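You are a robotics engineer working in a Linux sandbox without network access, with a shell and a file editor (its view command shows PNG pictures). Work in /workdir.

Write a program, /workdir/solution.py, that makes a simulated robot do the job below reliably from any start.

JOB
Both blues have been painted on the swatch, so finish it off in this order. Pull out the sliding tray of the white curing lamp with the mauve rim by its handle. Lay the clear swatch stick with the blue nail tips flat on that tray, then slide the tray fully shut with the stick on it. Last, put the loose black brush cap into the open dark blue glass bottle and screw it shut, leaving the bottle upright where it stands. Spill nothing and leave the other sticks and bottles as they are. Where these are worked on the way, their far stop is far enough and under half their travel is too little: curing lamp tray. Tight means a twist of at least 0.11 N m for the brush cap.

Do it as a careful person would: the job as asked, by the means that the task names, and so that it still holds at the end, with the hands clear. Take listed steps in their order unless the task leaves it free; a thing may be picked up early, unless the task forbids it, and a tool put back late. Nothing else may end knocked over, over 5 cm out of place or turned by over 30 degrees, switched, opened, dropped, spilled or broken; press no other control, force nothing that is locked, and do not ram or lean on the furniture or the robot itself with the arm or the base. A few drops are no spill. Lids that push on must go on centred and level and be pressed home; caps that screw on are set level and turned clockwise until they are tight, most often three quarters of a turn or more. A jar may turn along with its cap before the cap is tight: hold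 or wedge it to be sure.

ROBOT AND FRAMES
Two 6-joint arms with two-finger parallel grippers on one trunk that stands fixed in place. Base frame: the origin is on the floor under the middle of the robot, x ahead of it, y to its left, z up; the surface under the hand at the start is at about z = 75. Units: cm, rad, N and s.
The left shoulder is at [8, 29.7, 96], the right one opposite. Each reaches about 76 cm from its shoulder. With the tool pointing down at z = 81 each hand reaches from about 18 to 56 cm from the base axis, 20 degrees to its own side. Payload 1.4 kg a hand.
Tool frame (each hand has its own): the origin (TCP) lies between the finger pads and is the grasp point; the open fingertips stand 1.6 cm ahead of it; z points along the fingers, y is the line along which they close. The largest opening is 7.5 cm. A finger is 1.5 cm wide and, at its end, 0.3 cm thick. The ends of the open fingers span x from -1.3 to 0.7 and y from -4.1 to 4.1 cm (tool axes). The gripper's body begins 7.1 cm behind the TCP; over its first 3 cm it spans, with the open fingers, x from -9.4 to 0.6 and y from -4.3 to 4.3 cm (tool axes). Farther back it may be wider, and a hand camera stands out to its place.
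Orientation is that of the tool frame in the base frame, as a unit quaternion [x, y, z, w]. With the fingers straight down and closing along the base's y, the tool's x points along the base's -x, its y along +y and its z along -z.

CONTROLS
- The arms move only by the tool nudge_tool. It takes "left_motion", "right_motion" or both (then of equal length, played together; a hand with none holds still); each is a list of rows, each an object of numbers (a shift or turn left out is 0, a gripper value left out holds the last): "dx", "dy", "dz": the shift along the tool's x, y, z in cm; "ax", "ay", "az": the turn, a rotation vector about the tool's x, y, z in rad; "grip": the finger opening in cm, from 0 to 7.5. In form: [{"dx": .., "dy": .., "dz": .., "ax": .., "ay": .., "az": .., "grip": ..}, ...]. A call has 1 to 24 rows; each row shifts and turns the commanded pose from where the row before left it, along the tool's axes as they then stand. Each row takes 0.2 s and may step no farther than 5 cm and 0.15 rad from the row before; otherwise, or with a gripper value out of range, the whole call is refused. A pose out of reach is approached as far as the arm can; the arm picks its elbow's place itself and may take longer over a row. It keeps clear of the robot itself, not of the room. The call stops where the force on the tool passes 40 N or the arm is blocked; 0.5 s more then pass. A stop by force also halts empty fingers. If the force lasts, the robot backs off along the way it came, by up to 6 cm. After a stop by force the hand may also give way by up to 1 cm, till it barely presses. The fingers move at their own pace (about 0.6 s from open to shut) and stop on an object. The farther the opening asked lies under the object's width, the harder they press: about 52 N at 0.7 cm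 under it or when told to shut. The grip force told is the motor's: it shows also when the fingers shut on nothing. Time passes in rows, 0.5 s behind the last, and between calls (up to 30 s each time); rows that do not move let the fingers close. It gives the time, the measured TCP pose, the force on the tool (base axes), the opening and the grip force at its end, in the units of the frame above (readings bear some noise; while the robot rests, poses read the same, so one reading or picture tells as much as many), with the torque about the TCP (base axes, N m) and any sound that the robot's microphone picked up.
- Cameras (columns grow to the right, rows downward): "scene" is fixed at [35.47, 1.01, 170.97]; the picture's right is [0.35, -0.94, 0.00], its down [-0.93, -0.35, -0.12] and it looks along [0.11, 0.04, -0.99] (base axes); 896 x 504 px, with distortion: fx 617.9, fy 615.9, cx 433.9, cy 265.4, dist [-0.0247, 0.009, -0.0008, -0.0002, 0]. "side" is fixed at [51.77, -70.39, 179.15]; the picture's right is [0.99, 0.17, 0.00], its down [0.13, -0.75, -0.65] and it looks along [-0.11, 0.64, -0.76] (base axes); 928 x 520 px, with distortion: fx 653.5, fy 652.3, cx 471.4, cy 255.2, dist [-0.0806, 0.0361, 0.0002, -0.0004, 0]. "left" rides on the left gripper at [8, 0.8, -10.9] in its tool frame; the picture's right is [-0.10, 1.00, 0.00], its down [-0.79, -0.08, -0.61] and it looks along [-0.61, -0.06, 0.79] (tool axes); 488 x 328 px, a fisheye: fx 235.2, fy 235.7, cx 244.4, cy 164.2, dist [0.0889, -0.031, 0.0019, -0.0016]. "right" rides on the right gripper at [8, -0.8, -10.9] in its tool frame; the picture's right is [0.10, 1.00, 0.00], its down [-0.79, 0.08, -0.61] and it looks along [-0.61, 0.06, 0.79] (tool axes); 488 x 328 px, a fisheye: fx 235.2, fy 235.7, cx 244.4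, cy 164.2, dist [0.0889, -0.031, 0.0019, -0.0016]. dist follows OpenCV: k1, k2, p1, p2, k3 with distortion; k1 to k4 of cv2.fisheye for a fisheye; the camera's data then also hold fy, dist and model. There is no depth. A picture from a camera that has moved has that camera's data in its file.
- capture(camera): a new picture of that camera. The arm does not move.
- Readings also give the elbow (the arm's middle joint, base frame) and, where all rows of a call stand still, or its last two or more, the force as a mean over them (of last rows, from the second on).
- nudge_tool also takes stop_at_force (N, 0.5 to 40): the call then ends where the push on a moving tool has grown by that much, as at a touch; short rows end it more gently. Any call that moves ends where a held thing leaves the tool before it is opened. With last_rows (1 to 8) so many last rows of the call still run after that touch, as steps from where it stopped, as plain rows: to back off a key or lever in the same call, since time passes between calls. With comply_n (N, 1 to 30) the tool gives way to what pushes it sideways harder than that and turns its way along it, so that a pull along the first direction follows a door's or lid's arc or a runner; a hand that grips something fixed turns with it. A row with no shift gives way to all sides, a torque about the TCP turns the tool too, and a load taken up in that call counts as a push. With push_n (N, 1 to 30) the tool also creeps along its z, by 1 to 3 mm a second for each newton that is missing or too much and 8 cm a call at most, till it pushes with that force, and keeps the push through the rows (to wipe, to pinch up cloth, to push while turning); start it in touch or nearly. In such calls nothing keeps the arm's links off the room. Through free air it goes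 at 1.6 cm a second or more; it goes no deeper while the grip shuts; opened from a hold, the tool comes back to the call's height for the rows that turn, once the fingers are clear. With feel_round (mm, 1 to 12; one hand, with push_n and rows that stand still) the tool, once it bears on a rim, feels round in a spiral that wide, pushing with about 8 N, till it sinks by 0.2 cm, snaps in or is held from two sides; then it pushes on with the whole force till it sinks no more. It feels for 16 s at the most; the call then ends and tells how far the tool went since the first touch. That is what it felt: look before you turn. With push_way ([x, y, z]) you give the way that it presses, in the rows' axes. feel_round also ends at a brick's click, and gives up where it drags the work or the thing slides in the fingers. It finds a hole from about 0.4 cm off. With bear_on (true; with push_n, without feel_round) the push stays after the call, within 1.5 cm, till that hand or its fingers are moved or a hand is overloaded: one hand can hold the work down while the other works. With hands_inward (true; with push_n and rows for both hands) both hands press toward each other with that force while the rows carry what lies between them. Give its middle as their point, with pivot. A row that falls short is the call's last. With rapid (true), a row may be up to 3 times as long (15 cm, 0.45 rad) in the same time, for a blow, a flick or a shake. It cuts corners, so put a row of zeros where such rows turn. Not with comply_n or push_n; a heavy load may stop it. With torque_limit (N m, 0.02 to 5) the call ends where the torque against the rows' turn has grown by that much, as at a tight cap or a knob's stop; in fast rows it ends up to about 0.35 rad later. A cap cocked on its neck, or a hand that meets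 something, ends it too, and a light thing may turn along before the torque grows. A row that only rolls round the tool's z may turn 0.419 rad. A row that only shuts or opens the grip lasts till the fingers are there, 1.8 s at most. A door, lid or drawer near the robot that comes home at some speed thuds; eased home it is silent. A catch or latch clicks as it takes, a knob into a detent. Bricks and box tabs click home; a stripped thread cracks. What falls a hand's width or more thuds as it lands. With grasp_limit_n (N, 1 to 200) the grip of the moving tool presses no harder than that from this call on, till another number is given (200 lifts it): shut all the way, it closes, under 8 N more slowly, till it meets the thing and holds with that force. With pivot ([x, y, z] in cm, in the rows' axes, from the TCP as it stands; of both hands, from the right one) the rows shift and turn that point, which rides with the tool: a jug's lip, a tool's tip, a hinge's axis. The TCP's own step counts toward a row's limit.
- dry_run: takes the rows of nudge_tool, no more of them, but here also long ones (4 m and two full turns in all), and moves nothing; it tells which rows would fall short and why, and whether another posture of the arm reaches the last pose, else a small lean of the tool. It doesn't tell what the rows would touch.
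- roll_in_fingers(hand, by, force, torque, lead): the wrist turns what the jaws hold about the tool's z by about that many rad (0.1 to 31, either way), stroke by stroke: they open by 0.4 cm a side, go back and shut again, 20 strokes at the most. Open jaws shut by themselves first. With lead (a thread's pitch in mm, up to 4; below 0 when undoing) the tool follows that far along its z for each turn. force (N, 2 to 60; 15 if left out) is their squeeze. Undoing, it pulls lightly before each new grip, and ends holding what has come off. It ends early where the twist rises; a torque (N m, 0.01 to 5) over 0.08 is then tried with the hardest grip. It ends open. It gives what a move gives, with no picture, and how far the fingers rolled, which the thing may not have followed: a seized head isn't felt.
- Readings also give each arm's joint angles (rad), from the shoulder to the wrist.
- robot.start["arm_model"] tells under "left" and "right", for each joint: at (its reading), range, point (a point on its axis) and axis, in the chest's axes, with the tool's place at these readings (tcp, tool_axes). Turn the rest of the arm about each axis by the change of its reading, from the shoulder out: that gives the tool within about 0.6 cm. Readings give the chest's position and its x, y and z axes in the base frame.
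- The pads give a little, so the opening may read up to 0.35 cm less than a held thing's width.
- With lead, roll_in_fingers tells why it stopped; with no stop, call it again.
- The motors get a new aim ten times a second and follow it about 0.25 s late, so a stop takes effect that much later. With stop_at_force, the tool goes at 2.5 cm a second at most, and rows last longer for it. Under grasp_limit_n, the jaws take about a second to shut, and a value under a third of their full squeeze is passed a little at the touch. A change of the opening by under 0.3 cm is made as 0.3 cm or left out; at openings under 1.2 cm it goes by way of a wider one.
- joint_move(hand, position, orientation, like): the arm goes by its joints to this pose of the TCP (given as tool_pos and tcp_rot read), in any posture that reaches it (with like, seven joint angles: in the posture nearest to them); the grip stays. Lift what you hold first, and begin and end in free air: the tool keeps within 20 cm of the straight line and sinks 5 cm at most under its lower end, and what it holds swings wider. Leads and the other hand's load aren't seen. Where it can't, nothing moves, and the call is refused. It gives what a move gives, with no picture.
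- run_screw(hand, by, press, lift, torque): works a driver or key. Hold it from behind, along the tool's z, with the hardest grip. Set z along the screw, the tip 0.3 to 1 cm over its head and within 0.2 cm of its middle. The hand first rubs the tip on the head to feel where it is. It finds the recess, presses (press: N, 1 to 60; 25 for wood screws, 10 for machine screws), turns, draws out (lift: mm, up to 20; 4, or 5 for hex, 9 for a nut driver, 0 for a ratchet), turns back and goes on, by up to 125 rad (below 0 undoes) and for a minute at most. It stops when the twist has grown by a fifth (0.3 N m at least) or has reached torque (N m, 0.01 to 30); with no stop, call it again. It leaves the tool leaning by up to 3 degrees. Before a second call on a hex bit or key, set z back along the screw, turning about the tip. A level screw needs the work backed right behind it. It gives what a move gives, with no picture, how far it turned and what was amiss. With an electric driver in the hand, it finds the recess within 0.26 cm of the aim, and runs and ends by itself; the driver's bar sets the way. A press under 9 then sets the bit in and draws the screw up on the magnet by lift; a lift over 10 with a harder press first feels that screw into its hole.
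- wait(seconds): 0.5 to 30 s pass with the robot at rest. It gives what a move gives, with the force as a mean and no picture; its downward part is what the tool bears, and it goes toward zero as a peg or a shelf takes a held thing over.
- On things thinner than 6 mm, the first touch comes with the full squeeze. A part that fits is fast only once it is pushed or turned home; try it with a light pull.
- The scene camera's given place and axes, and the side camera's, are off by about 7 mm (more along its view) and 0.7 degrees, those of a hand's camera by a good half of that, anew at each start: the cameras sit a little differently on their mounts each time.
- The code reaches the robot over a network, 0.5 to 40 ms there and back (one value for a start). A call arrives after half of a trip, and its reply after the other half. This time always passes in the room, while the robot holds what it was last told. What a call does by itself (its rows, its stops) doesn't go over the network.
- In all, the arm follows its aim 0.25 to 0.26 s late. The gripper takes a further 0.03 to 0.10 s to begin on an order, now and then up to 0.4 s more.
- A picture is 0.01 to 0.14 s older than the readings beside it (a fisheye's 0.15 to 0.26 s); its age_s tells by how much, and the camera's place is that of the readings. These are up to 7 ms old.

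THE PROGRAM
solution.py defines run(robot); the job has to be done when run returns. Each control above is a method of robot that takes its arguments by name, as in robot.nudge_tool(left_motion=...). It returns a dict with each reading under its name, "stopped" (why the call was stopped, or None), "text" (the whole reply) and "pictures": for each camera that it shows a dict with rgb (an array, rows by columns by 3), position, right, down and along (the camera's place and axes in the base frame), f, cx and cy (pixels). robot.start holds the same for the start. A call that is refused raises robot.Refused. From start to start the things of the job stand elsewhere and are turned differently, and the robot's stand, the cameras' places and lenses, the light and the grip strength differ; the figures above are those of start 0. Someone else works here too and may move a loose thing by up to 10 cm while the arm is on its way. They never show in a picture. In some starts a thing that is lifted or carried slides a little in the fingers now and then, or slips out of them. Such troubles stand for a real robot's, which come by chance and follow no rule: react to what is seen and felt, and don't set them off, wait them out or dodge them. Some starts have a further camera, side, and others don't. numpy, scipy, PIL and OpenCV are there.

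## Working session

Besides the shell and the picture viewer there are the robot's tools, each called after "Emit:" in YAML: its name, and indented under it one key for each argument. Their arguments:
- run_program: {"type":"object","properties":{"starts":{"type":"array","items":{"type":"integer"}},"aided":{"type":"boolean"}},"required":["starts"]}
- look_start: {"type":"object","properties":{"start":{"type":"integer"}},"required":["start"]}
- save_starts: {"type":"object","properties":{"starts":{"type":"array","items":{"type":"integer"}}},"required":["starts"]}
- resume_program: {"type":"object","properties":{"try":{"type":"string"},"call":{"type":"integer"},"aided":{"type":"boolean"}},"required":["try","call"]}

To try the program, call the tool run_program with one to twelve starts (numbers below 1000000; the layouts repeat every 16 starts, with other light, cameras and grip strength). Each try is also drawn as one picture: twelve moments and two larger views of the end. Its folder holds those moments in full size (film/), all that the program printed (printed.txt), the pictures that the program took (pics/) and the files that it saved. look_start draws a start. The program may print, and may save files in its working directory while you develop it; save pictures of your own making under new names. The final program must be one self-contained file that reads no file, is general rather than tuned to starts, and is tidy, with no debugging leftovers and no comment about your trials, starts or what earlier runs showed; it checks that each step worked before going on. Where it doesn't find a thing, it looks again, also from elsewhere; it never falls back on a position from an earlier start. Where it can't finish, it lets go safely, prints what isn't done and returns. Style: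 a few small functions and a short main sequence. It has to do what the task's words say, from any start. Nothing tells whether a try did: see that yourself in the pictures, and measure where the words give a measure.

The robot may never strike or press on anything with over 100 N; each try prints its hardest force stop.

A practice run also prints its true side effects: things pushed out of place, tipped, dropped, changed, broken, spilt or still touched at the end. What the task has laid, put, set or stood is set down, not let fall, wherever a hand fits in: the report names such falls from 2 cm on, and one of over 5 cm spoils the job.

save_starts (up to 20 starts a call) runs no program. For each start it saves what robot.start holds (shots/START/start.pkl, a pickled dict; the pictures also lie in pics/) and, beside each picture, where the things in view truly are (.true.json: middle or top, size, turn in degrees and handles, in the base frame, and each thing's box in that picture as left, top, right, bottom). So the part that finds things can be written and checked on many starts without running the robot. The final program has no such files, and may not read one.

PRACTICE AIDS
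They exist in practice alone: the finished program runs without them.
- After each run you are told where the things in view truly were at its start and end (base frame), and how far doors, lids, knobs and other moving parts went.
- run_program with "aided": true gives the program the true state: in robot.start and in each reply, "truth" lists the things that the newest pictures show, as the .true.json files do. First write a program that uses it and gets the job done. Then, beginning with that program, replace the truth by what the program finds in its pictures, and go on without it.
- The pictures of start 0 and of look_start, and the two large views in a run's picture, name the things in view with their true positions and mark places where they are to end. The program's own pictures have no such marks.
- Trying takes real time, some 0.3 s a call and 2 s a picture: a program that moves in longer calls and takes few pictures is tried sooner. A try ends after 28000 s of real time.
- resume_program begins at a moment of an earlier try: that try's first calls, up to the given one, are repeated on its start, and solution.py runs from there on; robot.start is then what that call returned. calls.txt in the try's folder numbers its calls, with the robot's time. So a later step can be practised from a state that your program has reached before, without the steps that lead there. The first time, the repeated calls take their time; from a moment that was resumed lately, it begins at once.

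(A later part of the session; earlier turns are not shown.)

```bash
cd /workdir && cat dev/job2.py
```

```text
# ---------------------------------------------------------------- the cap

NECK = 5.2          # the height of the bottle's mouth
SQUEEZE = 20
TIGHT = 0.17        # N m of twist, safely more than the 0.11 that the job asks
CAP_PITCH = 40      # how far the fingers lean toward the brush of the lying cap
IN_HAND = np.linalg.inv(tool_pose([-0.4, 0, -0.95], 0, CAP_PITCH, TIP))     # the middle of the held cap, in the tool frame


def side_view(bench, neck, bearings):
    """Look at the brush over the bottle with the left hand, along the first bearing that shows both."""
    arm, other = bench.left, apply(bench.right.pose(), hull(2))
    for bearing, back, aside in product(bearings, (20, 22, 25), (-35, 0, 40)):
        pose = view(arm, neck, 16, back, bearing, 20, aside)
        away = shifted(raised(pose), [0, 11, 0])
        if np.linalg.norm(apply(pose, hull(7.5))[:, None] - other, axis=-1).min() > 5 and bench.free(arm, [away, pose], hull(7.5)):
            arm.travel(away)
            arm.move(pose)
            seen = brush_offset(arm.look(), neck)
            arm.move(away)
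            if seen:
                note('side', bearing, back, aside, seen[1:])
                return seen
    raise Failed("the brush can't be seen over the bottle")


def find_brush(bench, neck, yaw):
    """Where the brush ends, and by how many degrees the cap leans toward `yaw`."""
    views = [side_view(bench, neck, bearings) for bearings in ((-120, -110, -100, -90, -80), (-40, -50, -30, -60))]
    sights, sideways, heights, leans = map(np.array, zip(*views))
    across = np.cross(UP, sights)
    offset = np.linalg.solve(across[:, :2], sideways)
    height = np.mean(heights + sights[:, :2] @ offset * sights[:, 2])
    share = across @ heading(yaw)
    return neck + [*offset, height], np.degrees(np.arctan(share @ leans / (share @ share)))


def peck(arm, pose):
    """Lower the cap from a pose, and again a little aside if its rim stops on the neck. True if it sank home."""
    arm.settle(pose)
    top = arm.pose()[2, 3]
    arm.lower(6)
    for way in (0, 180, 90, 270):
        if 3 < top - arm.pose()[2, 3] < 4.25:
            note('skirt', top - arm.pose()[2, 3])
            arm.move(shifted(pose, 0.15 * heading(way) - 2.5 * UP))
            arm.lower(3.5)
    note('depth', top - arm.pose()[2, 3])
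    return top - arm.pose()[2, 3] > 4.25


def insert_brush(bench, yaw):
    """Turn the held cap upright, line its brush up with the bottle's mouth, and lower it in."""
    arm, neck, pitch = bench.right, bench.bottle[:3] + NECK * UP, CAP_PITCH - 90
    brush = apply(IN_HAND, [CAP.ends[1], 0, 0])

    def over(height):
        return tool_pose(neck + height * UP, yaw, pitch, brush)

    arm.travel(over(3))
    for turns in range(12):
        arm.settle(over(0.6 if turns else 2))
        if not holds(arm, CAP):
            raise Failed("the cap slipped out of the fingers")
        end, lean = find_brush(bench, neck, yaw)
        miss = end - apply(arm.pose(), brush)
        note('miss', miss, 'offset', end - neck, 'lean', lean); tr('measured')
        brush, pitch = apply(np.linalg.inv(arm.pose()), end), pitch + lean * (abs(lean) > 3.5)
        if np.linalg.norm(miss[:2]) > 0.25 or abs(lean) > 3.5 or not turns:
            continue
        for aside in (0, 0.1, -0.1):
            if peck(arm, shifted(over(0.6), aside * heading(70 * turns - 70))) and holds(arm, CAP):
                return
            arm.move(over(1))
    raise Failed("the brush doesn't get into the bottle")


def holding_pose(bench, yaw):
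    """The right hand's pose round the bottle's body."""
    return tool_pose(bench.bottle[:3] + 2.9 * UP, yaw, -44, (-0.2, 0, 0.9))


def turning_pose(bench, yaw, back=0.0):
    """The left hand's pose round the cap on the bottle, or `back` from there."""
    return tool_pose(bench.bottle[:3] + 7.2 * UP, yaw, 60, (-0.2, 0, 0.3 + back))


def stroke(bench, yaw):
    """The yaws, running clockwise, at which the left hand can hold the cap across from the right hand at `yaw`."""
    return [turned for turned in range(yaw + 36, yaw - 37, -6)
            if bench.free(bench.left, [turning_pose(bench, turned, back) for back in (5, 0)], hull(3.6))]


def working_yaw(bench):
    """The right hand's yaw at the bottle that leaves the left hand the longest stroke."""
    yaws = [yaw for yaw in (-75, -90, -60, -105, -45, -120, -30)
            if bench.free(bench.right, [shifted(holding_pose(bench, yaw), up * UP) for up in (12, 0)], hull(5.2)[hull(5.2)[:, 2] < -3])]
    best = max(yaws, key=lambda yaw: min(len(stroke(bench, yaw)), 10), default=None)
    if best is None or len(stroke(bench, best)) < 5:
        raise Failed("the hands can't both get at the bottle")
    return best


def cap_plan(bench, place):
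    return next(((grasp,) for grasp in grasps(bench, bench.right, CAP._replace(grips=(0,), flips=(0,)), place, (CAP_PITCH,), (0,))), None)


def shift_cap(bench):
    """Move the cap to a spot with room to take it from behind."""
    spots = [bench.by_lamp(x, y, 0, yaw) for yaw in (0, 25, -25, 50, -50) for y in (-24, -30, -18, -36, -12) for x in (-17, -14)]
    spots = [spot for spot in spots if np.hypot(*(spot - bench.bottle)[:2]) > 8]
    roomy = (spot for spot in spots if all(cap_plan(bench, spot + [x, y, 0, 0]) for x in (-1, 1) for y in (-1, 1)))
    make_room(bench, bench.right, CAP, list(islice(roomy, 10)))


def seat_cap(bench):
    """Take the lying cap from behind and set it on the bottle. The right hand stays there, open."""
    arm = bench.right
    bench.bottle = bench.find(BOTTLE)
    for _ in range(4):
        if poses := approach(bench, arm, CAP, lambda place: cap_plan(bench, place)):
            break
        shift_cap(bench)
    else:
        raise Failed("the cap can't be taken the right way round")
    bench.yaw = working_yaw(bench)
    try:
        if not take(arm, CAP, poses[0]):
            raise Failed("the fingers missed the cap")
        arm.grip(0, 30)
        arm.bear(0)
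        insert_brush(bench, bench.yaw)
    except Failed:
        if holds(arm, CAP):
            arm.travel(shifted(poses[0], 3 * UP))
        let_go(arm, CAP)
        raise
    note('bottle moved', apply(arm.pose(), IN_HAND[:3, 3])[:2] - bench.bottle[:2]); tr('inserted', True)
    bench.bottle[:2] = apply(arm.pose(), IN_HAND[:3, 3])[:2]
    arm.grip(5.2)


@contextmanager
def holding_bottle(bench):
    """Hold the bottle by its sides with the right hand."""
    arm, pose = bench.right, holding_pose(bench, bench.yaw)
    if np.linalg.norm(gap(arm.pose(), pose)[0]) > 7:
        arm.travel(shifted(pose, 7 * UP))
    try:
        arm.glide(pose, 0.7)
        if abs(arm.grip(0, 30) - 3.15) > 0.35:
            raise Failed("the bottle can't be held")
        note('hold', arm.read('opening')); tr('held', True)
        yield
    finally:
        arm.back_off(5.2, 5)
        arm.park()


def sweep(bench, yaws, limit=np.inf):
    """Turn the left hand through yaws, until the twist between the hands stays over `limit`. Gives each step's twist."""
    twists = []
    for yaw in yaws[1:]:
        if not bench.left.move(turning_pose(bench, yaw)):
            raise Failed("the hand met something beside the cap")
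        twists.append((bench.left.read("wrist_torque")[2] - bench.right.read("wrist_torque")[2]) / 2)
        if len(twists) > 2 and np.mean(twists[-3:]) > limit:
            break
    note('wound', np.array(twists)); tr('turned', True)
    return twists


def tighten(bench, yaws):
    """Turn the cap until two strokes running meet a firm twist. The pads slip on it before it is overtightened."""
    arm, idle = bench.left, np.mean(sweep(bench, yaws))
    squeeze, firm = SQUEEZE, 0
    for _ in range(1100 // (yaws[0] - yaws[-1]) + 3):
        arm.move(turning_pose(bench, yaws[0]))
        note('before', gap(arm.true_pose(arm.aim), arm.pose())[0])
        arm.grip(0, squeeze)
        note('grip', arm.read('opening'), gap(arm.true_pose(arm.aim), arm.pose())[0])
        if not holds(arm, CAP):
            raise Failed("the fingers missed the cap on the bottle")
        arm.bear(2)
        twist = np.mean(sweep(bench, yaws, idle + TIGHT)[-3:]) - idle
        firm = firm + 1 if twist > TIGHT else 0
        if firm == 2:
            return
        if TIGHT / 2 < twist < TIGHT:
            squeeze += 3
        arm.bear(0)
        arm.grip(3.6)
    raise Failed("the cap doesn't get tight")


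def screw_cap(bench):
    arm, yaws = bench.left, stroke(bench, bench.yaw)
    note('yaws', bench.yaw, yaws)
    with holding_bottle(bench):
        arm.grip(3.6)
        arm.travel(turning_pose(bench, yaws[0], 5))
        try:
            arm.glide(turning_pose(bench, yaws[0]), 0.8)
            tighten(bench, yaws)
        finally:
            arm.back_off(3.6, 5)
            arm.park()
```

```bash
cd /workdir && cat dev/calib.py dev/see.py; cat s.sh n.sh; cat dev/track.py dev/cmd.py dev/mc_stick.py
```

```text
# ---------------------------------------------------------------- calibration

SURVEY = {"right": [(34, -10, 89, -25, -30), (50, -5, 93, 15, 22), (39, -16, 93, 90, 10),
                    (35, -7, 91, 22, 32), (35, -21, 89, -80, 10), (36, -4, 90, -72, -40)],
          "left": [(34, 14, 92, 90, -42), (38, 10, 90, 35, 34), (55, 14, 93, -14, 20),
                   (33, -5, 90, 14, 0), (36, 14, 93, -65, 35), (34, 15, 90, -60, -15)]}
FINGERTIP = np.array([0.4, 0.2, 1.6])      # the corner that a hand camera sees, its y counted from the pad


def texture(rgb, blur):
    lab = cv2.cvtColor(np.float32(rgb) / 255, cv2.COLOR_RGB2Lab)
    return cv2.GaussianBlur(lab, (0, 0), blur) - cv2.GaussianBlur(lab, (0, 0), 4 * blur)


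def peak(scores):
    """The best place in a map of match scores, from its middle, with a matrix that weighs a miss. None if there is none."""
    _, best, _, (u, v) = cv2.minMaxLoc(scores)
    if best < 0.6 or min(u, v) == 0 or max(u, v) == len(scores) - 1:
        return None
    near = scores[v - 1:v + 2, u - 1:u + 2].astype(float)
    mixed = (near[0, 2] + near[2, 0] - near[0, 0] - near[2, 2]) / 4
    curve = np.array([[2 * best - near[1, 0] - near[1, 2], mixed], [mixed, 2 * best - near[0, 1] - near[2, 1]]])
    sharp, ways = np.linalg.eigh(curve)
    if sharp[0] <= 1e-6:
        return None
    offset = np.linalg.solve(curve, [near[1, 2] - near[1, 0], near[2, 1] - near[0, 1]]) / 2
    sharp[sharp < 0.15 * sharp[1]] = 0
    return np.array([u, v]) - len(scores) // 2 + np.clip(offset, -1, 1), (ways * np.sqrt(sharp / (1.03 - best))).T


def tie_points(picture, other, half, search, blur):
    """Patches of the table top that a hand's picture shares with another picture."""
    height, width = picture.clear.shape
    pixels = np.dstack(np.meshgrid(np.arange(width), np.arange(height))).astype(float)
    table = picture.hit(picture.rays(pixels), TABLE)
    usable = (other.sample(other.clear, table) * picture.clear > 0.99) & (table[..., 0] > 20)
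    usable &= np.linalg.norm(table - picture.pose[:3, 3], axis=-1) < 55
    expected, reach = texture(other.sample(other.rgb, table), blur), half + search
    seen = cv2.copyMakeBorder(texture(picture.rgb, blur), *[reach] * 4, cv2.BORDER_CONSTANT)
    ties = []
    for v in range(half, height - half, half + 2):
        for u in range(half, width - half, half + 2):
            patch = np.s_[v - half:v + half + 1, u - half:u + half + 1]
            if usable[patch].all() and expected[patch].std() > 0.25:
                found = peak(cv2.matchTemplate(seen[v:v + 2 * reach + 1, u:u + 2 * reach + 1], expected[patch], cv2.TM_CCOEFF_NORMED))
                if found:
                    ties.append((table[v, u], pixels[v, u] + found[0], found[1] * 2 * blur))
    if len(ties) < 8:
        return None
    points, found, weights = map(np.array, zip(*ties))
    return picture, other, (points - other.pose[:3, 3]) @ other.pose[:3, :3], found, weights


def find_fingers(arm, pictures):
    """Mask the open fingers in a hand's pictures; give their tips in the tool frame and in the pictures."""
    light = np.percentile([picture.rgb.mean(2) for picture in pictures], 60, axis=0).astype(np.float32)
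    tips = FINGERTIP * [[1, -1, 1], [1, 1, 1]] + np.outer([-0.5, 0.5], [0, arm.read("opening"), 0])
    pixels = []
    for u, v in pictures[0].project(apply(pictures[0].pose @ np.linalg.inv(arm.camera), tips)).astype(int):
        window = cv2.resize(light[v - 25:v + 25, u - 25:u + 25], None, fx=4, fy=4, interpolation=cv2.INTER_CUBIC)
        limit = (np.median(window[:40]) + np.percentile(window, 4)) / 2
        _, parts, stats, _ = cv2.connectedComponentsWithStats(np.uint8(window < limit))
        rows, columns = np.nonzero(parts == 1 + stats[1:, 4].argmax())
        pixels.append(np.array([columns[rows < rows.min() + 8].mean(), rows.min()]) / 4 + [u - 25.4, v - 25.4])
    arm.clear[:] = cv2.erode(np.float32(light > 0.55 * np.median(light[:120])), np.ones((7, 7)))
    return tips, np.array(pixels)


def calibrate(arms, scene, shots):
    """Find the arms' joint offsets and all cameras' places from how their pictures fit together on the table top.

    Gives the share of the hands' pictures that agree with the result.
    """
    own = [[shot for shot in shots if shot.arm is arm] for arm in arms]
    fingers = [find_fingers(arm, pictures) for arm, pictures in zip(arms, own)]
    pairs = [(shot, scene) for shot in shots] + [pair for pictures in own for pair in zip(pictures, pictures[-1:] + pictures)]
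    pairs += list(zip(*own))
    spread = np.r_[Arm.SPREAD, Arm.SPREAD, 0.7, 0.7, 1.2, [0.012] * 3]

    def misses(errors, ties):
        *own_errors, mount = np.split(errors * spread, [15, 30])
        for arm, values in zip(arms, own_errors):
            arm.assume(values)
        scene.pose = scene.told @ frame(mount[:3], turn(mount[3:]))
        for shot in shots:
            shot.pose = shot.arm.true_pose(shot.angles, shot.way) @ shot.arm.camera
        return [np.einsum("nij,nj->ni", weights, picture.project(other.hit(rays, TABLE)) - found)
                for picture, other, rays, found, weights in ties]

    def cost(errors, ties, scale):
        miss = np.vstack(misses(errors, ties))
        size = np.linalg.norm(miss, axis=1, keepdims=True) / scale + 1e-9
        tips = [pictures[0].project(apply(pictures[0].pose @ np.linalg.inv(arm.camera), points)) - pixels
                for arm, pictures, (points, pixels) in zip(arms, own, fingers)]
        return np.r_[(0.3 * miss * np.sqrt(np.log1p(size ** 2)) / size).ravel(), 2 * np.ravel(tips), errors]

    errors = np.zeros(36)
    for half, search, blur, scales in ((20, 32, 2.0, (20, 6)), (14, 12, 1.5, (3,)), (10, 4, 1.2, (1,))):
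        ties = [tie for pair in pairs if (tie := tie_points(*pair, half, search, blur))]
        if not ties:
            return 0.0
        for scale in scales:
            errors = least_squares(cost, errors, args=(ties, scale), max_nfev=12, ftol=1e-4).x
    note('calib', errors[:15], errors[15:30], errors[30:])
    agreeing = [(np.linalg.norm(miss, axis=1) < 1.5).sum() for miss in misses(errors, ties)]
    return np.mean([sum(count for count, tie in zip(agreeing, ties) if shot in tie[:2]) > 40 for shot in shots])


# ---------------------------------------------------------------- finding things

def rod(a, b, radius):
    """The corners of a cylinder from a to b."""
    across = np.linalg.svd([np.subtract(b, a)])[2][1:]
    angles = np.linspace(0, 2 * np.pi, 24, endpoint=False)
    ring = radius * np.c_[np.cos(angles), np.sin(angles)] @ across
    return np.vstack([ring + a, ring + b])


def slab(xs, ys, zs):
    return np.array([[x, y, z] for x in xs for y in ys for z in zs], float)


# Each shape lists convex parts with their colours. Its frame stands on the ground under it, with x along its yaw.
HANDLE_SHAPE = [("mauve", rod((0, -2.95, 1.5), (0, 2.95, 1.5), 0.35)), ("mauve", slab((2.05, 2.5), (-7.7, 7.7), (1.0, 1.8))),
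          *[("mauve", rod((0, y, 1.5), (2.1, y, 1.5), 0.35)) for y in (-2.95, 2.95)]]
RIM_SHAPE = [*[("mauve", slab((2.95, 3.15), (8.5 * side, 10.05 * side), (0.75, 7.2))) for side in (-1, 1)],
       ("mauve", np.vstack([slab((2.95, 3.15), (-y, y), (z,)) for y, z in ((9.9, 6.95), (9.0, 8.4), (7.0, 9.2))]))]
STICK_SHAPE = [("navy", slab((-2.3, -0.14), (-0.5, 0.5), (0.3, 0.4))), ("cyan", slab((1.06, 3.22), (-0.5, 0.5), (0.3, 0.4)))]
CAP_SHAPE = [("black", rod((-1.85, 0, 0.95), (1.85, 0, 0.95), 0.92)), ("navy", rod((1.85, 0, 0.95), (4.15, 0, 0.95), 0.22)),
       ("black", rod((4.15, 0, 0.95), (5.1, 0, 0.95), 0.17)), ("navy", rod((-1.87, 0, 0.95), (-1.85, 0, 0.95), 0.76))]
BOTTLE_SHAPE = [("polish", rod((0, 0, 2.4), (0, 0, 2.7), 1.35))]
GLINT = {"black": 0.4, "polish": 1.2}       # half the width of the highlights that hide a colour


def ramp(values, low, high):
    return np.clip((values - low) / (high - low), 0, 1)


def colours(picture):
    """How surely each pixel has each colour, judged against the grey of the table top."""
    table = np.dstack([*np.meshgrid(np.arange(24, 56, 0.5), np.arange(-25, 35, 0.5)), np.full((120, 64), TABLE)])
    seen = picture.sample(picture.rgb, table)[picture.sample(picture.clear, table) > 0.99]
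    grey = np.median(seen if len(seen) > 50 else picture.rgb.reshape(-1, 3), axis=0)
    red, green, blue = np.moveaxis(np.log((cv2.GaussianBlur(np.float32(picture.rgb), (0, 0), 0.6) + 6) / np.float32(grey + 6)), -1, 0)
    bluish, greenish = ramp(blue - red, 0.2, 0.6), ramp((green - red) / np.maximum(blue - red, 0.1), 0.35, 0.55)
    dark = ramp(-(red + green) / 2, 0.45, 0.9)
    return {"navy": bluish * (1 - greenish), "cyan": bluish * greenish, "polish": bluish * (1 - greenish),
            "black": dark * (1 - bluish),
            "mauve": ramp((red + blue) / 2 - green, 0.04, 0.12) * ramp(abs(blue - red), 0.3, 0.2) * (1 - dark)}


def stand(place):
    """The frame of a place, which is x, y, the ground's z, and the yaw in degrees."""
    return frame(place[:3], turn([0, 0, np.radians(place[3])]))


def disc(radius):
    return cv2.getStructuringElement(cv2.MORPH_ELLIPSE, (int(radius) * 2 + 1,) * 2)


def outlines(shape, place, eye, level):
    """The parts of a shape at a place as an eye sees them on a level plane, from that place, the farthest first."""
    parts = [(colour, apply(stand(place), corners) - eye) for colour, corners in shape]
    for colour, ways in sorted(parts, key=lambda part: -np.linalg.norm(part[1].mean(0))):
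        yield colour, (eye + ways * (level - eye[2]) / np.minimum(ways[:, 2:], -1))[:, :2] - place[:2]


def match(picture, shape, place, reach, spins, pixel):
    """Where a shape fits a picture best within `reach` of a place, and how well, from 0 to 1."""
    eye, level = picture.pose[:3, 3], place[2] + np.mean([corners[:, 2].mean() for _, corners in shape])
    half = int(min(max(np.hypot(*points.T).max() for _, points in outlines(shape, place, eye, level)) + 1.5, 20) / pixel)
    steps = np.arange(-half - int(reach / pixel), half + int(reach / pixel) + 1) * pixel
    plane = np.dstack([*np.meshgrid(place[0] + steps, place[1] + steps), np.full((len(steps),) * 2, level)])
    steep = np.linalg.norm(plane - eye, axis=-1)[half:-half, half:-half] < 1.7 * (eye[2] - level)
    seen = {colour: cv2.morphologyEx(picture.sample(picture.colours[colour] * picture.clear, plane), cv2.MORPH_CLOSE,
                                     disc(GLINT.get(colour, 0) / pixel)) for colour in dict(shape)}
    best = -1, place
    for spin in spins:
        drawn, scores = {colour: np.zeros((2 * half + 1,) * 2, np.float32) for colour in seen}, np.float32(steep)
        for colour, points in outlines(shape, place + [0, 0, 0, spin], eye, level):
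            for name, mask in drawn.items():
                cv2.fillConvexPoly(mask, cv2.convexHull(np.int32((points / pixel + half) * 16)), int(name == colour), shift=4)
        for colour, mask in drawn.items():
            shared, around = (cv2.matchTemplate(seen[colour], area, cv2.TM_CCORR) for area in (mask, cv2.dilate(mask, disc(1 / pixel))))
            scores *= np.maximum(2 * shared / (around + mask.sum() + 1), 0) ** (1 / len(seen))
        _, score, _, (u, v) = cv2.minMaxLoc(cv2.GaussianBlur(scores, (0, 0), 1))
        if score > best[0]:
            best = score, place + [steps[half + u], steps[half + v], 0, spin]
    return best


def locate(picture, shape, place, reach, swing=180):
    """Look for a shape within `reach` cm and `swing` degrees of a place. Gives the fit, from 0 to 1, and the place."""
    if not hasattr(picture, "colours"):
        picture.colours = colours(picture)
    place = np.array(place, float)
    for most, widest, step, pixel in ((99, 180, 10, 0.25), (3, 10, 5, 0.2), (0.8, 6, 2, 0.08), (0.25, 1.5, 0.5, 0.04)):
        turns = min(swing, widest) // step
        score, place = match(picture, shape, place, min(reach, most), np.arange(-turns, turns + 1) * step, pixel)
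        if score < 0.3:
            break
    return score, place


def brush_offset(picture, neck):
    """How a picture from the side shows the upright brush against the bottle whose neck is at about `neck`.

    Gives the line of sight, the tip's offset from the neck across it and upward, and the stem's lean. None if either is hidden.
    """
    sight = neck - picture.pose[:3, 3]
    sight /= np.hypot(*sight[:2])
    pixel, squash = 0.03, 2.5 / np.hypot(*(neck - picture.pose[:3, 3])[:2]) - sight[2]
    across, up = np.meshgrid(np.arange(-4, 4, pixel), np.arange(-5.5, 6.5, pixel))
    rgb = picture.sample(np.float32(picture.rgb), neck + across[..., None] * np.cross(UP, sight) + up[..., None] * UP)
    red, green, blue = np.moveaxis(rgb / np.median(rgb, axis=(0, 1)) + 0.05, -1, 0)
    v, u = np.mgrid[-90:91, -60:61] * pixel

    def fit(image, depth, allowed, part=1):
        """The best allowed place of a figure, given by how deep each point lies in it."""
        edge = (np.tanh(depth / 0.11) - np.tanh(depth / 0.3)) * part
        _, score, _, spot = cv2.minMaxLoc(cv2.filter2D(image, -1, (edge - edge.mean()) / abs(edge).sum()) * allowed)
        return score, across[spot[::-1]], up[spot[::-1]]

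    polish = fit(blue - red, 1.3 - np.hypot(u, v / squash), up < -1)
    glass = fit(np.log(green / red), 0.6 - abs(u), np.hypot(across - polish[1], 3 * (up - polish[2] - 2.55)) < 0.3, abs(v) < 0.45)
    tip, lean = max((fit(blue - red - 2 * green, np.minimum(0.2 - abs(u - lean * v), v), up > polish[2] + 2), lean)
                    for lean in np.arange(-0.4, 0.41, 0.01))
    stem = (abs(across - tip[1] - lean * (up - tip[2])) < 0.1) & (abs(up - tip[2] - 1.7) < 0.5)
    note('brush', polish, glass, (np.log(blue / red)[stem].mean(),), lean)
    if polish[0] < 0.04 or not stem.any() or np.log(blue / red)[stem].mean() < 0.2:
        return None
    return sight, tip[1] - glass[1] - 0.05, tip[2] - polish[2] - 2.9, lean
#!/bin/bash
# s.sh RUNPREFIX : one short summary for each start
cd /workdir
for d in runs/$1_start*; do python3 - $d <<'P'
import sys,re,numpy as np
d=sys.argv[1]; L=[re.sub(r' +',' ',l.replace('np.float64','').strip()) for l in open(d+'/notes.txt')]
num=lambda l:[float(x) for x in re.findall(r'-?\d+\.?\d*(?:e-?\d+)?',l)]
out=[];F=[];hold=False
for l in L:
    w=l.split(' ',1)
    if len(w)<2: continue
    t=w[1]
    if t.startswith('hold ['): hold=True;F=[]
    elif t.startswith('held ['): hold=False; out.append('F%.1f/%.1f'%(np.median([f[0] for f in F]),np.median([f[2] for f in F])) if F else 'F-')
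    elif t.startswith('glide') and hold: F.append(num(t)[3:6])
    elif t.startswith('LAMP all'): n=num(t); out.append('tray %.1f lamp %.1f'%(n[0],n[0]+n[1]))
    elif t.startswith('pulled'): out.append('p%.2f'%num(t)[0])
    elif t.startswith('STEP'): out.append('|'+w[0])
    elif t.startswith('took'): out.append('took%.2f'%num(t)[0])
    elif t.startswith('STOP'): out.append('STOP'+w[0]+':'+('left tool' if 'left the tool' in t else t[16:70]))
    elif t.startswith('FAILED'): out.append(w[0]+t)
    elif t.startswith('depth'): out.append('d%.1f'%num(t)[0])
    elif t.startswith('miss'): out.append('m')
    elif t.startswith('on bed'): out.append('bed%.2f'%num(t)[0])
    elif t.startswith('wound'): out.append('%.2f'%np.mean(num(t)[-3:]))
    elif t.startswith('KEY heard'): out.append(w[0]+t[9:])
    elif t.startswith('short'): out.append('short'+w[0])
    elif t.startswith('TRUE end'): out.append(t[5:])
print(d[5:],'L%d'%(int(d.split('start')[1].split('_')[0])%16),' '.join(out))
P
done
#!/bin/bash
# n.sh RUN [extra grep -v pattern]
grep -v "calib\|glide\|None)\| find \| brush (\|^ ${2:+\\|$2}" runs/$1/notes.txt | sed 's/np.float64//g; s/\([0-9]\.[0-9][0-9][0-9]\)[0-9]*/\1/g; s/  */ /g' | cut -c1-190
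"""track.py RUN name [xmin]: calls at which a thing's true place changes"""
import sys; sys.path.insert(0,'/workdir')
from showlog import *
log=load(sys.argv[1]); last=None; lo,hi=(float(sys.argv[3]),float(sys.argv[4])) if len(sys.argv)>3 else (0,99)
for i,(n,k,r) in enumerate(log):
    for t in r.get('truth',[]):
        if t['name']==sys.argv[2] and lo<t['centre'][0]<hi:
            now=np.r_[t['centre'],t['yaw']/10,t['tilt']/10]
            if last is None or abs(now-last).max()>.25: print(i,n,[x for x in k][:1],t['centre'],t['yaw'],t['tilt'],r.get('left_tool_pos'),r.get('right_tool_pos')); last=now
"""cmd.py RUN side i0 i1: integrated command minus measured pose"""
import sys; sys.path.insert(0,'/workdir')
from showlog import *
from scipy.spatial.transform import Rotation as R
np.set_printoptions(precision=2,suppress=True,linewidth=170)
log=load(sys.argv[1]); side=sys.argv[2]; i0,i1=int(sys.argv[3]),int(sys.argv[4])
def pose(r):
    T=np.eye(4); T[:3,3]=r[side+'_tool_pos']; T[:3,:3]=R.from_quat(r[side+'_tcp_rot']).as_matrix(); return T
C=pose(log[0][2])
for i,(n,k,r) in enumerate(log):
    if side+'_tool_pos' not in r: continue
    rows=k.get(side+'_motion',[])
    for w in rows:
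        S=np.eye(4); S[:3,3]=[w.get(a,0) for a in('dx','dy','dz')]; S[:3,:3]=R.from_rotvec([w.get(a,0) for a in('ax','ay','az')]).as_matrix(); C=C@S
    P=pose(r)
    if i0<=i<=i1 and rows: print(i,len(rows),{a:b for a,b in k.items() if a in('push_n','grasp_limit_n')},'at',P[:3,3],'cmd-at',C[:3,3]-P[:3,3],'F',r[side+'_force'])
    if r['stopped'] or (rows and 'push_n' in k): C=P
import sys,re; sys.path.insert(0,'/workdir')
from dev.layouts import *
from itertools import product
mod=module('core','calib','see','bench','job1')
rng=np.random.default_rng(int(sys.argv[1]))
class Got(Exception): pass
def fake_approach(b,arm,thing,plan):
    P=plan(b.place)
    if P: raise Got(arm.side[0]+yp(P[0]))
mod.approach=fake_approach
for k in range(int(sys.argv[1]),16,2):
  out=[]
  for rep in range(int(sys.argv[2])):
    b,place,_=bench(mod,k)
    for a in b.arms: a.assume(rng.normal(size=15)*a.SPREAD*.7)
    place=place+np.r_[rng.normal(size=2)*.4,0,0]; tag=''
    if rep>=int(sys.argv[3]):
        while True:
            p=place+np.r_[rng.uniform(3,10)*mod.heading(rng.uniform(0,360)),rng.normal()*25]
            if p[0]>22 and b.clear(mod.spine(mod.STICK,p)): break
        place=p; tag='(%.0f,%.0f,%.0f)'%tuple(p[[0,1,3]])
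    x,y,_=b.from_lamp(mod.spine(mod.STICK,place)); inway=np.any((x>-14.5)&(abs(y)<9.3))
    b.pulled=0 if inway else 11.5; b.place=place
    res='D'
    if inway or mod.stick_plan(b,place) is None:
        try: mod.shift_stick(b)
        except Got as e: res=str(e)
        except mod.Failed: res='FAIL'
    out.append(tag*(res=='FAIL')+res+'*'*int(inway))
  print(k,*out,flush=True)
```

View /workdir/start0/pics/000_scene.png

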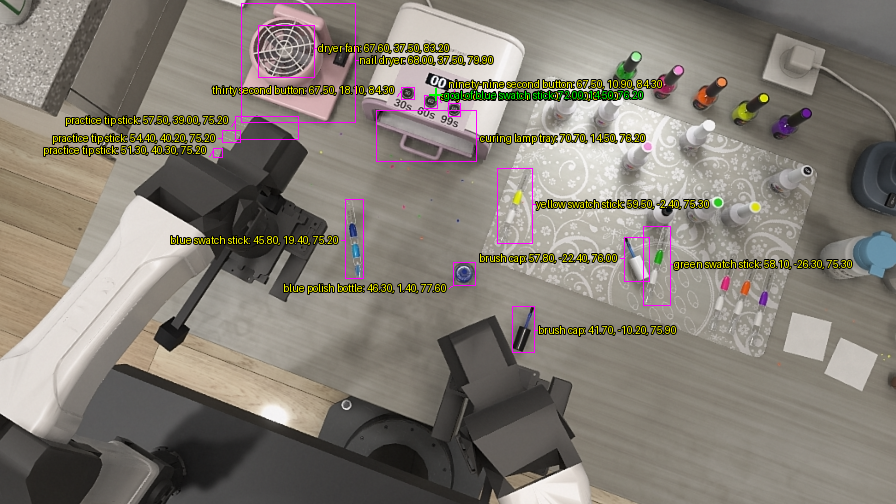

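```bash
cd /workdir && ls runs | tail -20; ls runs/037_start102*/ runs/037_start102*/film | head -50; grep -n "hold \[\|held \[\|LAMP\|handle\|STOP\|pulled" runs/037_start102*/notes.txt | head -30; cat dev/layouts.py; cat showlog.py
```

```text
034_start44
034_start49
035_start43
035_start44
036_start100
036_start102
036_start103
036_start104
036_start105
036_start107
036_start109
036_start37
037_start102
037_start104
037_start106
037_start109
037_start111
037_start112
037_start113
037_start114
runs/037_start102/:
calls.txt
film
film.png
log.pkl
notes.txt
pics
printed.txt
solution.py

runs/037_start102/film:
00_0s.png
01_35s.png
02_84s.png
03_149s.png
04_191s.png
05_246s.png
06_329s.png
07_434s.png
08_492s.png
09_579s.png
10_714s.png
11_769s.png
9:61 sight tray's handle 0.7039718627929688 [61.55 14.83 75.    0.5 ]
10:61 pulled -0.2110391881032817
22:75 handle 6.56
31:86 hold [66.63  8.33 83.86] [-0.05 -0.02 -0.34] [-1.9 -0.6  6.7]
47:102 STOP nudge_tool stopped in row 1 (left hand): the arm was blocked; the commanded pose is now the measured one
50:103    LAMP most 7.72 [[53.9, 14.6, 76.6]] [-1.0, 0.0, 0.0]
68:121    LAMP all 7.96 [[49.4, 14.9, 76.0]] [-1.0, 0.0, -0.04]
69:121 held [66.81  8.56 84.46] [-1.  -1.2  0.1]
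71:138 sight tray's handle 0.7768926620483398 [48.99 15.01 75.    1.5 ]
72:138 pulled 7.77890927010294
84:152 handle 6.56
93:163 hold [66.83  8.92 83.79] [ 0.06 -0.03 -0.41] [-2.4 -1.3  6.5]
102:172    LAMP most 10.44 [[46.6, 14.8, 76.5]] [-1.0, -0.01, 0.0]
109:179    LAMP all 11.97 [[44.9, 14.8, 76.5]] [-1.0, -0.01, 0.0]
110:179 held [66.82  8.92 83.8 ] [-1.2 -0.5  5.7]
112:196 sight tray's handle 0.8013932704925537 [44.62 14.91 75.    1.  ]
113:196 pulled 11.729403947987729
151:270 sight tray's handle 0.8087406754493713 [44.67 14.82 75.    1.5 ]
152:270 pulled 11.598401417808596
164:284 handle 6.52
173:295 hold [66.53  8.86 83.87] [-0.1  -0.1  -0.33] [0.4 0.8 6.9]
190:312    LAMP most 1.45 [[55.5, 14.9, 76.5]] [-1.0, -0.01, 0.0]
213:334    LAMP all -0.0 [[61.3, 15.0, 76.5]] [-1.0, 0.0, 0.0]
214:334 held [66.61  8.95 83.87] [0.6 0.1 7. ]
216:351 sight tray's handle 0.742992103099823 [60.97 15.27 75.    1.5 ]
217:351 pulled -0.25436441245622776
import sys,time; sys.path.insert(0,'/workdir')
from dev.off import *
from showlog import load
LAY=[(61.8,14.5,45.8,19.4,-151,46.3,1.4),(61.8,4.5,30.8,6.5,-102,32,-10.4),(61.8,9.5,32.1,6.1,-165,43.3,-6.2),(61.8,14.5,35.1,25.3,-42,39.4,-16.6),(61.8,9.5,34,10.5,149,31.8,-7.5),(61.8,4.5,28.2,13.2,93,31.5,-14.3),(61.8,14.5,35.9,24.7,13,39.3,-1.8),(61.8,9.5,38.2,20.4,-88,36.6,-9.5),(56.8,9.5,25.8,4,-41,32.8,-10.2),(56.8,9.5,23.9,11.5,34,35.9,-10.5),(61.8,4.5,47,8.5,-5,38.9,-9.5),(56.8,4.5,38.9,11,16,30.9,-24.7),(61.8,9.5,46.4,11.6,104,35.9,-4.1),(61.8,9.5,44.6,18.4,121,37.5,-18.3),(61.8,9.5,27.3,14.4,125,40.8,-3.5),(56.8,9.5,39.5,5.4,152,42.4,-20.7)]
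start=load('014_start0')[0][2]
def bench(mod,k):
    b=mod.Bench(Fake(start)); hx,hy,sx,sy,syaw,bx,by=LAY[k]
    b.lamp=np.array([hx-.3,hy,75,0]); b.bottle=np.array([bx,by,75,0])
    return b,np.array([sx,sy,75,syaw]),np.array([hx-21.75,hy-24.7,75,0])
def yp(T): return '%.0f/%.0f'%(np.degrees(np.arctan2(-T[0,1],T[1,1])),np.degrees(np.arctan2(-T[2,0],-T[2,2])))
import sys,pickle,glob
from geo import *
def load(run):
    f=glob.glob(f'/workdir/runs/{run}/log.pkl')[0]
    return pickle.load(open(f,'rb'))
def pics(log,cams=('left','right')):
    return [(i,c,p) for i,(n,k,r) in enumerate(log) if n=='capture' for c,p in r['pictures'].items() if c in cams]
def label(im,t):
    im=im.copy(); cv2.putText(im,str(t),(5,20),0,.6,(255,255,0),2); return im
if __name__=='__main__':
    log=load(sys.argv[1]); cams=sys.argv[2].split(','); sc=float(sys.argv[3]); n=int(sys.argv[4])
    P=pics(log,cams)
    if len(sys.argv)>5: P=eval('P['+sys.argv[5]+']')
    sz=P[0][2]['rgb'].shape
    save('/tmp/a.png',grid([label(cv2.resize(p['rgb'],(int(sz[1]*sc),int(sz[0]*sc)),interpolation=cv2.INTER_CUBIC),f'{i} {c}') for i,c,p in P],n))
```

```bash
cd /workdir && sed -n 10,72p runs/037_start102/notes.txt | cut -c1-200; python3 dev/cmd.py 037_start102 left 70 122
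```

```text
61 pulled -0.2110391881032817
64    glide [-0.48 -0.22 -0.87] [-6.3  2.4  2.4]
65    glide [ 0.89 -0.67  2.18] [-6.5  2.   2.4]
66    glide [-1.27  0.21 -1.4 ] [-5.5  2.1  0. ]
67    glide [-0.34 -0.95  0.72] [-6.3  1.5  2.3]
68    glide [ 0.44 -1.91  1.06] [-5.9  1.9  2. ]
69    glide [-0.2  -1.6   0.92] [-9.7  2.1  2.8]
70    glide [-0.47 -1.16  0.16] [-5.6  1.9  1.3]
71    glide [ 0.01 -0.84  1.87] [-5.9  1.2  1.8]
72    glide [-0.56 -0.8  -0.18] [-5.7  0.9  1.7]
73    glide [-0.89 -0.58  0.34] [-4.6  2.2  1.9]
74    glide [-0.54 -1.42  0.38] [-5.8  2.8  1.9]
75 handle 6.56
79    glide [-0.17 -0.96 -2.19] [-1.6  0.6  1.9]
80    glide [ 0.49 -1.21  0.86] [-14.   -6.6   1.4]
81    glide [-0.2  -0.27  0.23] [-8.2 -4.3  1.9]
82    glide [1.8  0.82 7.05] [-0.7  0.6  2.3]
83    bear [-0.01 -0.01 -0.15] [0.14 0.06 0.2 ] [-9.9 -4.6  3.7] [ 0.03  0.01 -0.01] [0.84 0.6  3.15]
84    bear [-0.06  0.04 -0.19] [0.22 0.12 0.26] [5.1 2.6 4.3] [-0.01  0.06  0.02] [1.83 1.27 5.73]
85    bear [-0.06  0.01 -0.29] [0.22 0.12 0.27] [5.3 2.  5.9] [ 0.    0.01 -0.05] [2.64 1.72 7.45]
86    bear [-0.04 -0.03 -0.34] [0.22 0.12 0.27] [-1.9 -0.6  6.7] [ 0.04  0.03 -0.03] [2.66 1.68 7.4 ]
86 hold [66.63  8.33 83.86] [-0.05 -0.02 -0.34] [-1.9 -0.6  6.7]
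87    bear [-0.05 -0.21 -0.03] [-0.12  0.42 -0.29] [-4.6  1.4  3.2] [-0.13 -0.04 -0.15] [ 1.28 -0.5   2.03]
88    bear [-0.08 -0.22 -0.09] [-0.01  0.42 -0.25] [-4.5  0.6  5.3] [-0.02 -0.09  0.01] [ 2.48 -0.84  3.44]
89    bear [-0.12 -0.24 -0.14] [-0.02  0.56 -0.25] [ 1.  -1.   7.5] [-0.02  0.02 -0.01] [ 3.51 -1.13  4.54]
90    glide [ 4.64 -1.28 -3.58] [10.2 -4.5  0.6]
91    glide [ 6.34 -1.44  3.02] [10.6 -2.3  0.2]
92    glide [ 5.95 -1.56  5.83] [ 9.3 -2.7  0.6]
93    glide [ 4.64 -1.58  5.63] [ 6.9 -1.2  1.8]
94    glide [ 5.22 -0.41  4.29] [ 8.  -2.8  2.7]
95    glide [ 4.34 -0.24  3.43] [ 7.7 -2.9  1.9]
96    glide [ 5.17 -0.38  3.7 ] [ 8.5 -2.9  3.5]
97    glide [2.38 0.2  2.13] [ 9.6 -2.3  3.3]
98    glide [ 1.99 -0.06  1.58] [ 8.  -2.5  2.7]
99    glide [1.81 0.61 2.42] [ 6.1 -2.1  3.5]
100    glide [2.33 1.16 1.82] [ 6.8 -2.4  3.5]
101    glide [ 2.32 -0.04  0.94] [ 8.1 -2.3  2.9]
102 STOP nudge_tool stopped in row 1 (left hand): the arm was blocked; the commanded pose is now the measured one
102  
102    glide [ 0.54  0.94 -0.33] [ 0.4 -0.1  0.1]
103    LAMP most 7.72 [[53.9, 14.6, 76.6]] [-1.0, 0.0, 0.0]
104    glide [ 3.42 -0.23  4.41] [-2.3  0.6  6.3]
105    glide [ 5.26  0.03 -0.34] [ 8.1 -1.9  0.6]
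106    glide [ 7.65 -0.12  3.84] [ 6.2 -1.8 -1.4]
107    glide [ 9.7  -0.6   6.97] [2.4 0.  1. ]
108    glide [ 6.99 -0.73  7.1 ] [ 1.5 -0.3  0.9]
109    glide [ 5.95 -0.51  6.54] [ 8.1 -1.8  0.4]
110    glide [ 5.88 -0.28  6.46] [ 8.  -0.4  0. ]
111    glide [ 6.96 -0.9   5.67] [ 5.5 -0.5  3.2]
112    glide [ 5.22 -0.51  4.18] [ 6.5 -1.5  2. ]
113    glide [ 4.14 -0.16  4.01] [ 5.5 -1.4  2.4]
114    glide [ 2.75 -0.63  2.62] [ 4.3 -0.9  3.9]
115    glide [3.08 0.16 1.5 ] [ 5.9 -1.8  3.5]
116    glide [ 3.2  -0.02  1.24] [ 3.6 -1.2  3. ]
117    glide [2.35 0.3  1.38] [ 6.7 -0.9  3.6]
118    glide [1.65 1.04 0.4 ] [ 5.3 -1.3  2.8]
119    glide [1.48 1.01 0.29] [2.8 0.6 3.9]
120    glide [1.4  1.53 0.31] [ 6.7 -0.1  2.8]
121    LAMP all 7.96 [[49.4, 14.9, 76.0]] [-1.0, 0.0, -0.04]
121 held [66.81  8.56 84.46] [-1.  -1.2  0.1]
134 sight lamp's rim 0.8830800652503967 [56.77 15.09 75.    0.5 ]
138 sight tray's handle 0.7768926620483398 [48.99 15.01 75.    1.5 ]
138 pulled 7.77890927010294
70 1 {} at [60.49 14.52 77.29] cmd-at [-0.08  0.08 -0.51] F [-5.6, 1.9, 1.3]
71 1 {} at [60.95 14.56 77.47] cmd-at [-0.13  0.05 -0.67] F [-5.9, 1.2, 1.8]
72 1 {} at [61.31 14.57 77.27] cmd-at [-0.11  0.03 -0.57] F [-5.7, 0.9, 1.7]
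73 1 {} at [61.69 14.6  77.33] cmd-at [-0.08 -0.02 -0.58] F [-4.6, 2.2, 1.9]
74 1 {} at [62.14 14.52 77.34] cmd-at [-0.07  0.13 -0.58] F [-5.8, 2.8, 1.9]
75 1 {'grasp_limit_n': 40} at [62.2  14.46 77.39] cmd-at [-0.13  0.19 -0.63] F [-2.8, 1.4, -0.2]
87 1 {} at [62.15 14.45 77.27] cmd-at [-1.28  0.5  -2.03] F [-4.6, 1.4, 3.2]
88 1 {} at [62.11 14.44 77.21] cmd-at [-2.48  0.84 -3.44] F [-4.5, 0.6, 5.3]
89 1 {} at [62.08 14.42 77.16] cmd-at [-3.51  1.13 -4.54] F [1.0, -1.0, 7.5]
90 1 {} at [61.93 14.41 77.26] cmd-at [-3.7   1.04 -3.16] F [10.2, -4.5, 0.6]
91 1 {} at [61.4  14.27 77.22] cmd-at [-4.21  1.09 -3.49] F [10.6, -2.3, 0.2]
92 1 {} at [60.69 14.25 77.21] cmd-at [-4.61  1.3  -3.88] F [9.3, -2.7, 0.6]
93 1 {} at [59.89 14.24 77.14] cmd-at [-4.89  1.52 -4.14] F [6.9, -1.2, 1.8]
94 1 {} at [59.28 14.35 77.09] cmd-at [-5.27  1.61 -4.3 ] F [8.0, -2.8, 2.7]
95 1 {} at [58.52 14.36 77.1 ] cmd-at [-5.53  1.72 -4.41] F [7.7, -2.9, 1.9]
96 1 {} at [57.93 14.34 77.07] cmd-at [-5.89  1.86 -4.57] F [8.5, -2.9, 3.5]
97 1 {} at [56.98 14.39 77.06] cmd-at [-5.95  1.93 -4.57] F [9.6, -2.3, 3.3]
98 1 {} at [56.27 14.36 77.03] cmd-at [-6.04  2.04 -4.58] F [8.0, -2.5, 2.7]
99 1 {} at [55.58 14.42 77.03] cmd-at [-6.12  2.07 -4.7 ] F [6.1, -2.1, 3.5]
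100 1 {} at [54.96 14.47 77.04] cmd-at [-6.26  2.07 -4.74] F [6.8, -2.4, 3.5]
101 1 {} at [54.29 14.34 76.98] cmd-at [-6.37  2.22 -4.71] F [8.1, -2.3, 2.9]
102 1 {} at [54.22 14.27 77.39] cmd-at [-7.09  2.39 -5.21] F [0.4, -0.1, 0.1]
104 1 {} at [54.16 14.18 77.19] cmd-at [-0.75  0.3  -1.67] F [-2.3, 0.6, 6.3]
105 1 {} at [54.11 14.19 77.31] cmd-at [-0.63  0.16 -0.24] F [8.1, -1.9, 0.6]
106 1 {} at [54.06 14.18 77.26] cmd-at [-1.21  0.24 -0.66] F [6.2, -1.8, -1.4]
107 1 {} at [53.94 14.15 77.07] cmd-at [-2.33  0.53 -2.03] F [2.4, 0.0, 1.0]
108 1 {} at [53.41 14.13 77.19] cmd-at [-2.56  0.51 -1.84] F [1.5, -0.3, 0.9]
109 1 {} at [53.01 14.16 77.21] cmd-at [-2.95  0.6  -2.26] F [8.1, -1.8, 0.4]
110 1 {} at [52.71 14.19 77.18] cmd-at [-3.35  0.75 -2.72] F [8.0, -0.4, 0.0]
111 1 {} at [52.51 14.14 76.98] cmd-at [-4.04  0.99 -3.41] F [5.5, -0.5, 3.2]
112 1 {} at [52.06 14.18 77.1 ] cmd-at [-4.18  0.92 -3.2 ] F [6.5, -1.5, 2.0]
113 1 {} at [51.66 14.22 77.09] cmd-at [-4.39  1.11 -3.42] F [5.5, -1.4, 2.4]
114 1 {} at [51.23 14.18 77.  ] cmd-at [-4.52  1.29 -3.52] F [4.3, -0.9, 3.9]
115 1 {} at [50.97 14.27 77.02] cmd-at [-4.75  1.29 -3.57] F [5.9, -1.8, 3.5]
116 1 {} at [50.69 14.26 77.  ] cmd-at [-4.95  1.4  -3.61] F [3.6, -1.2, 3.0]
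117 1 {} at [50.31 14.3  76.94] cmd-at [-5.02  1.45 -3.67] F [6.7, -0.9, 3.6]
118 1 {} at [49.95 14.38 76.85] cmd-at [-5.12  1.49 -3.65] F [5.3, -1.3, 2.8]
119 1 {} at [49.64 14.38 76.68] cmd-at [-5.04  1.49 -3.59] F [2.8, 0.6, 3.9]
120 1 {} at [49.34 14.44 76.65] cmd-at [-5.    1.33 -3.57] F [6.7, -0.1, 2.8]
122 4 {} at [49.63 14.46 76.93] cmd-at [-0.29 -0.02 -0.28] F [-0.1, 0.4, 1.1]
```

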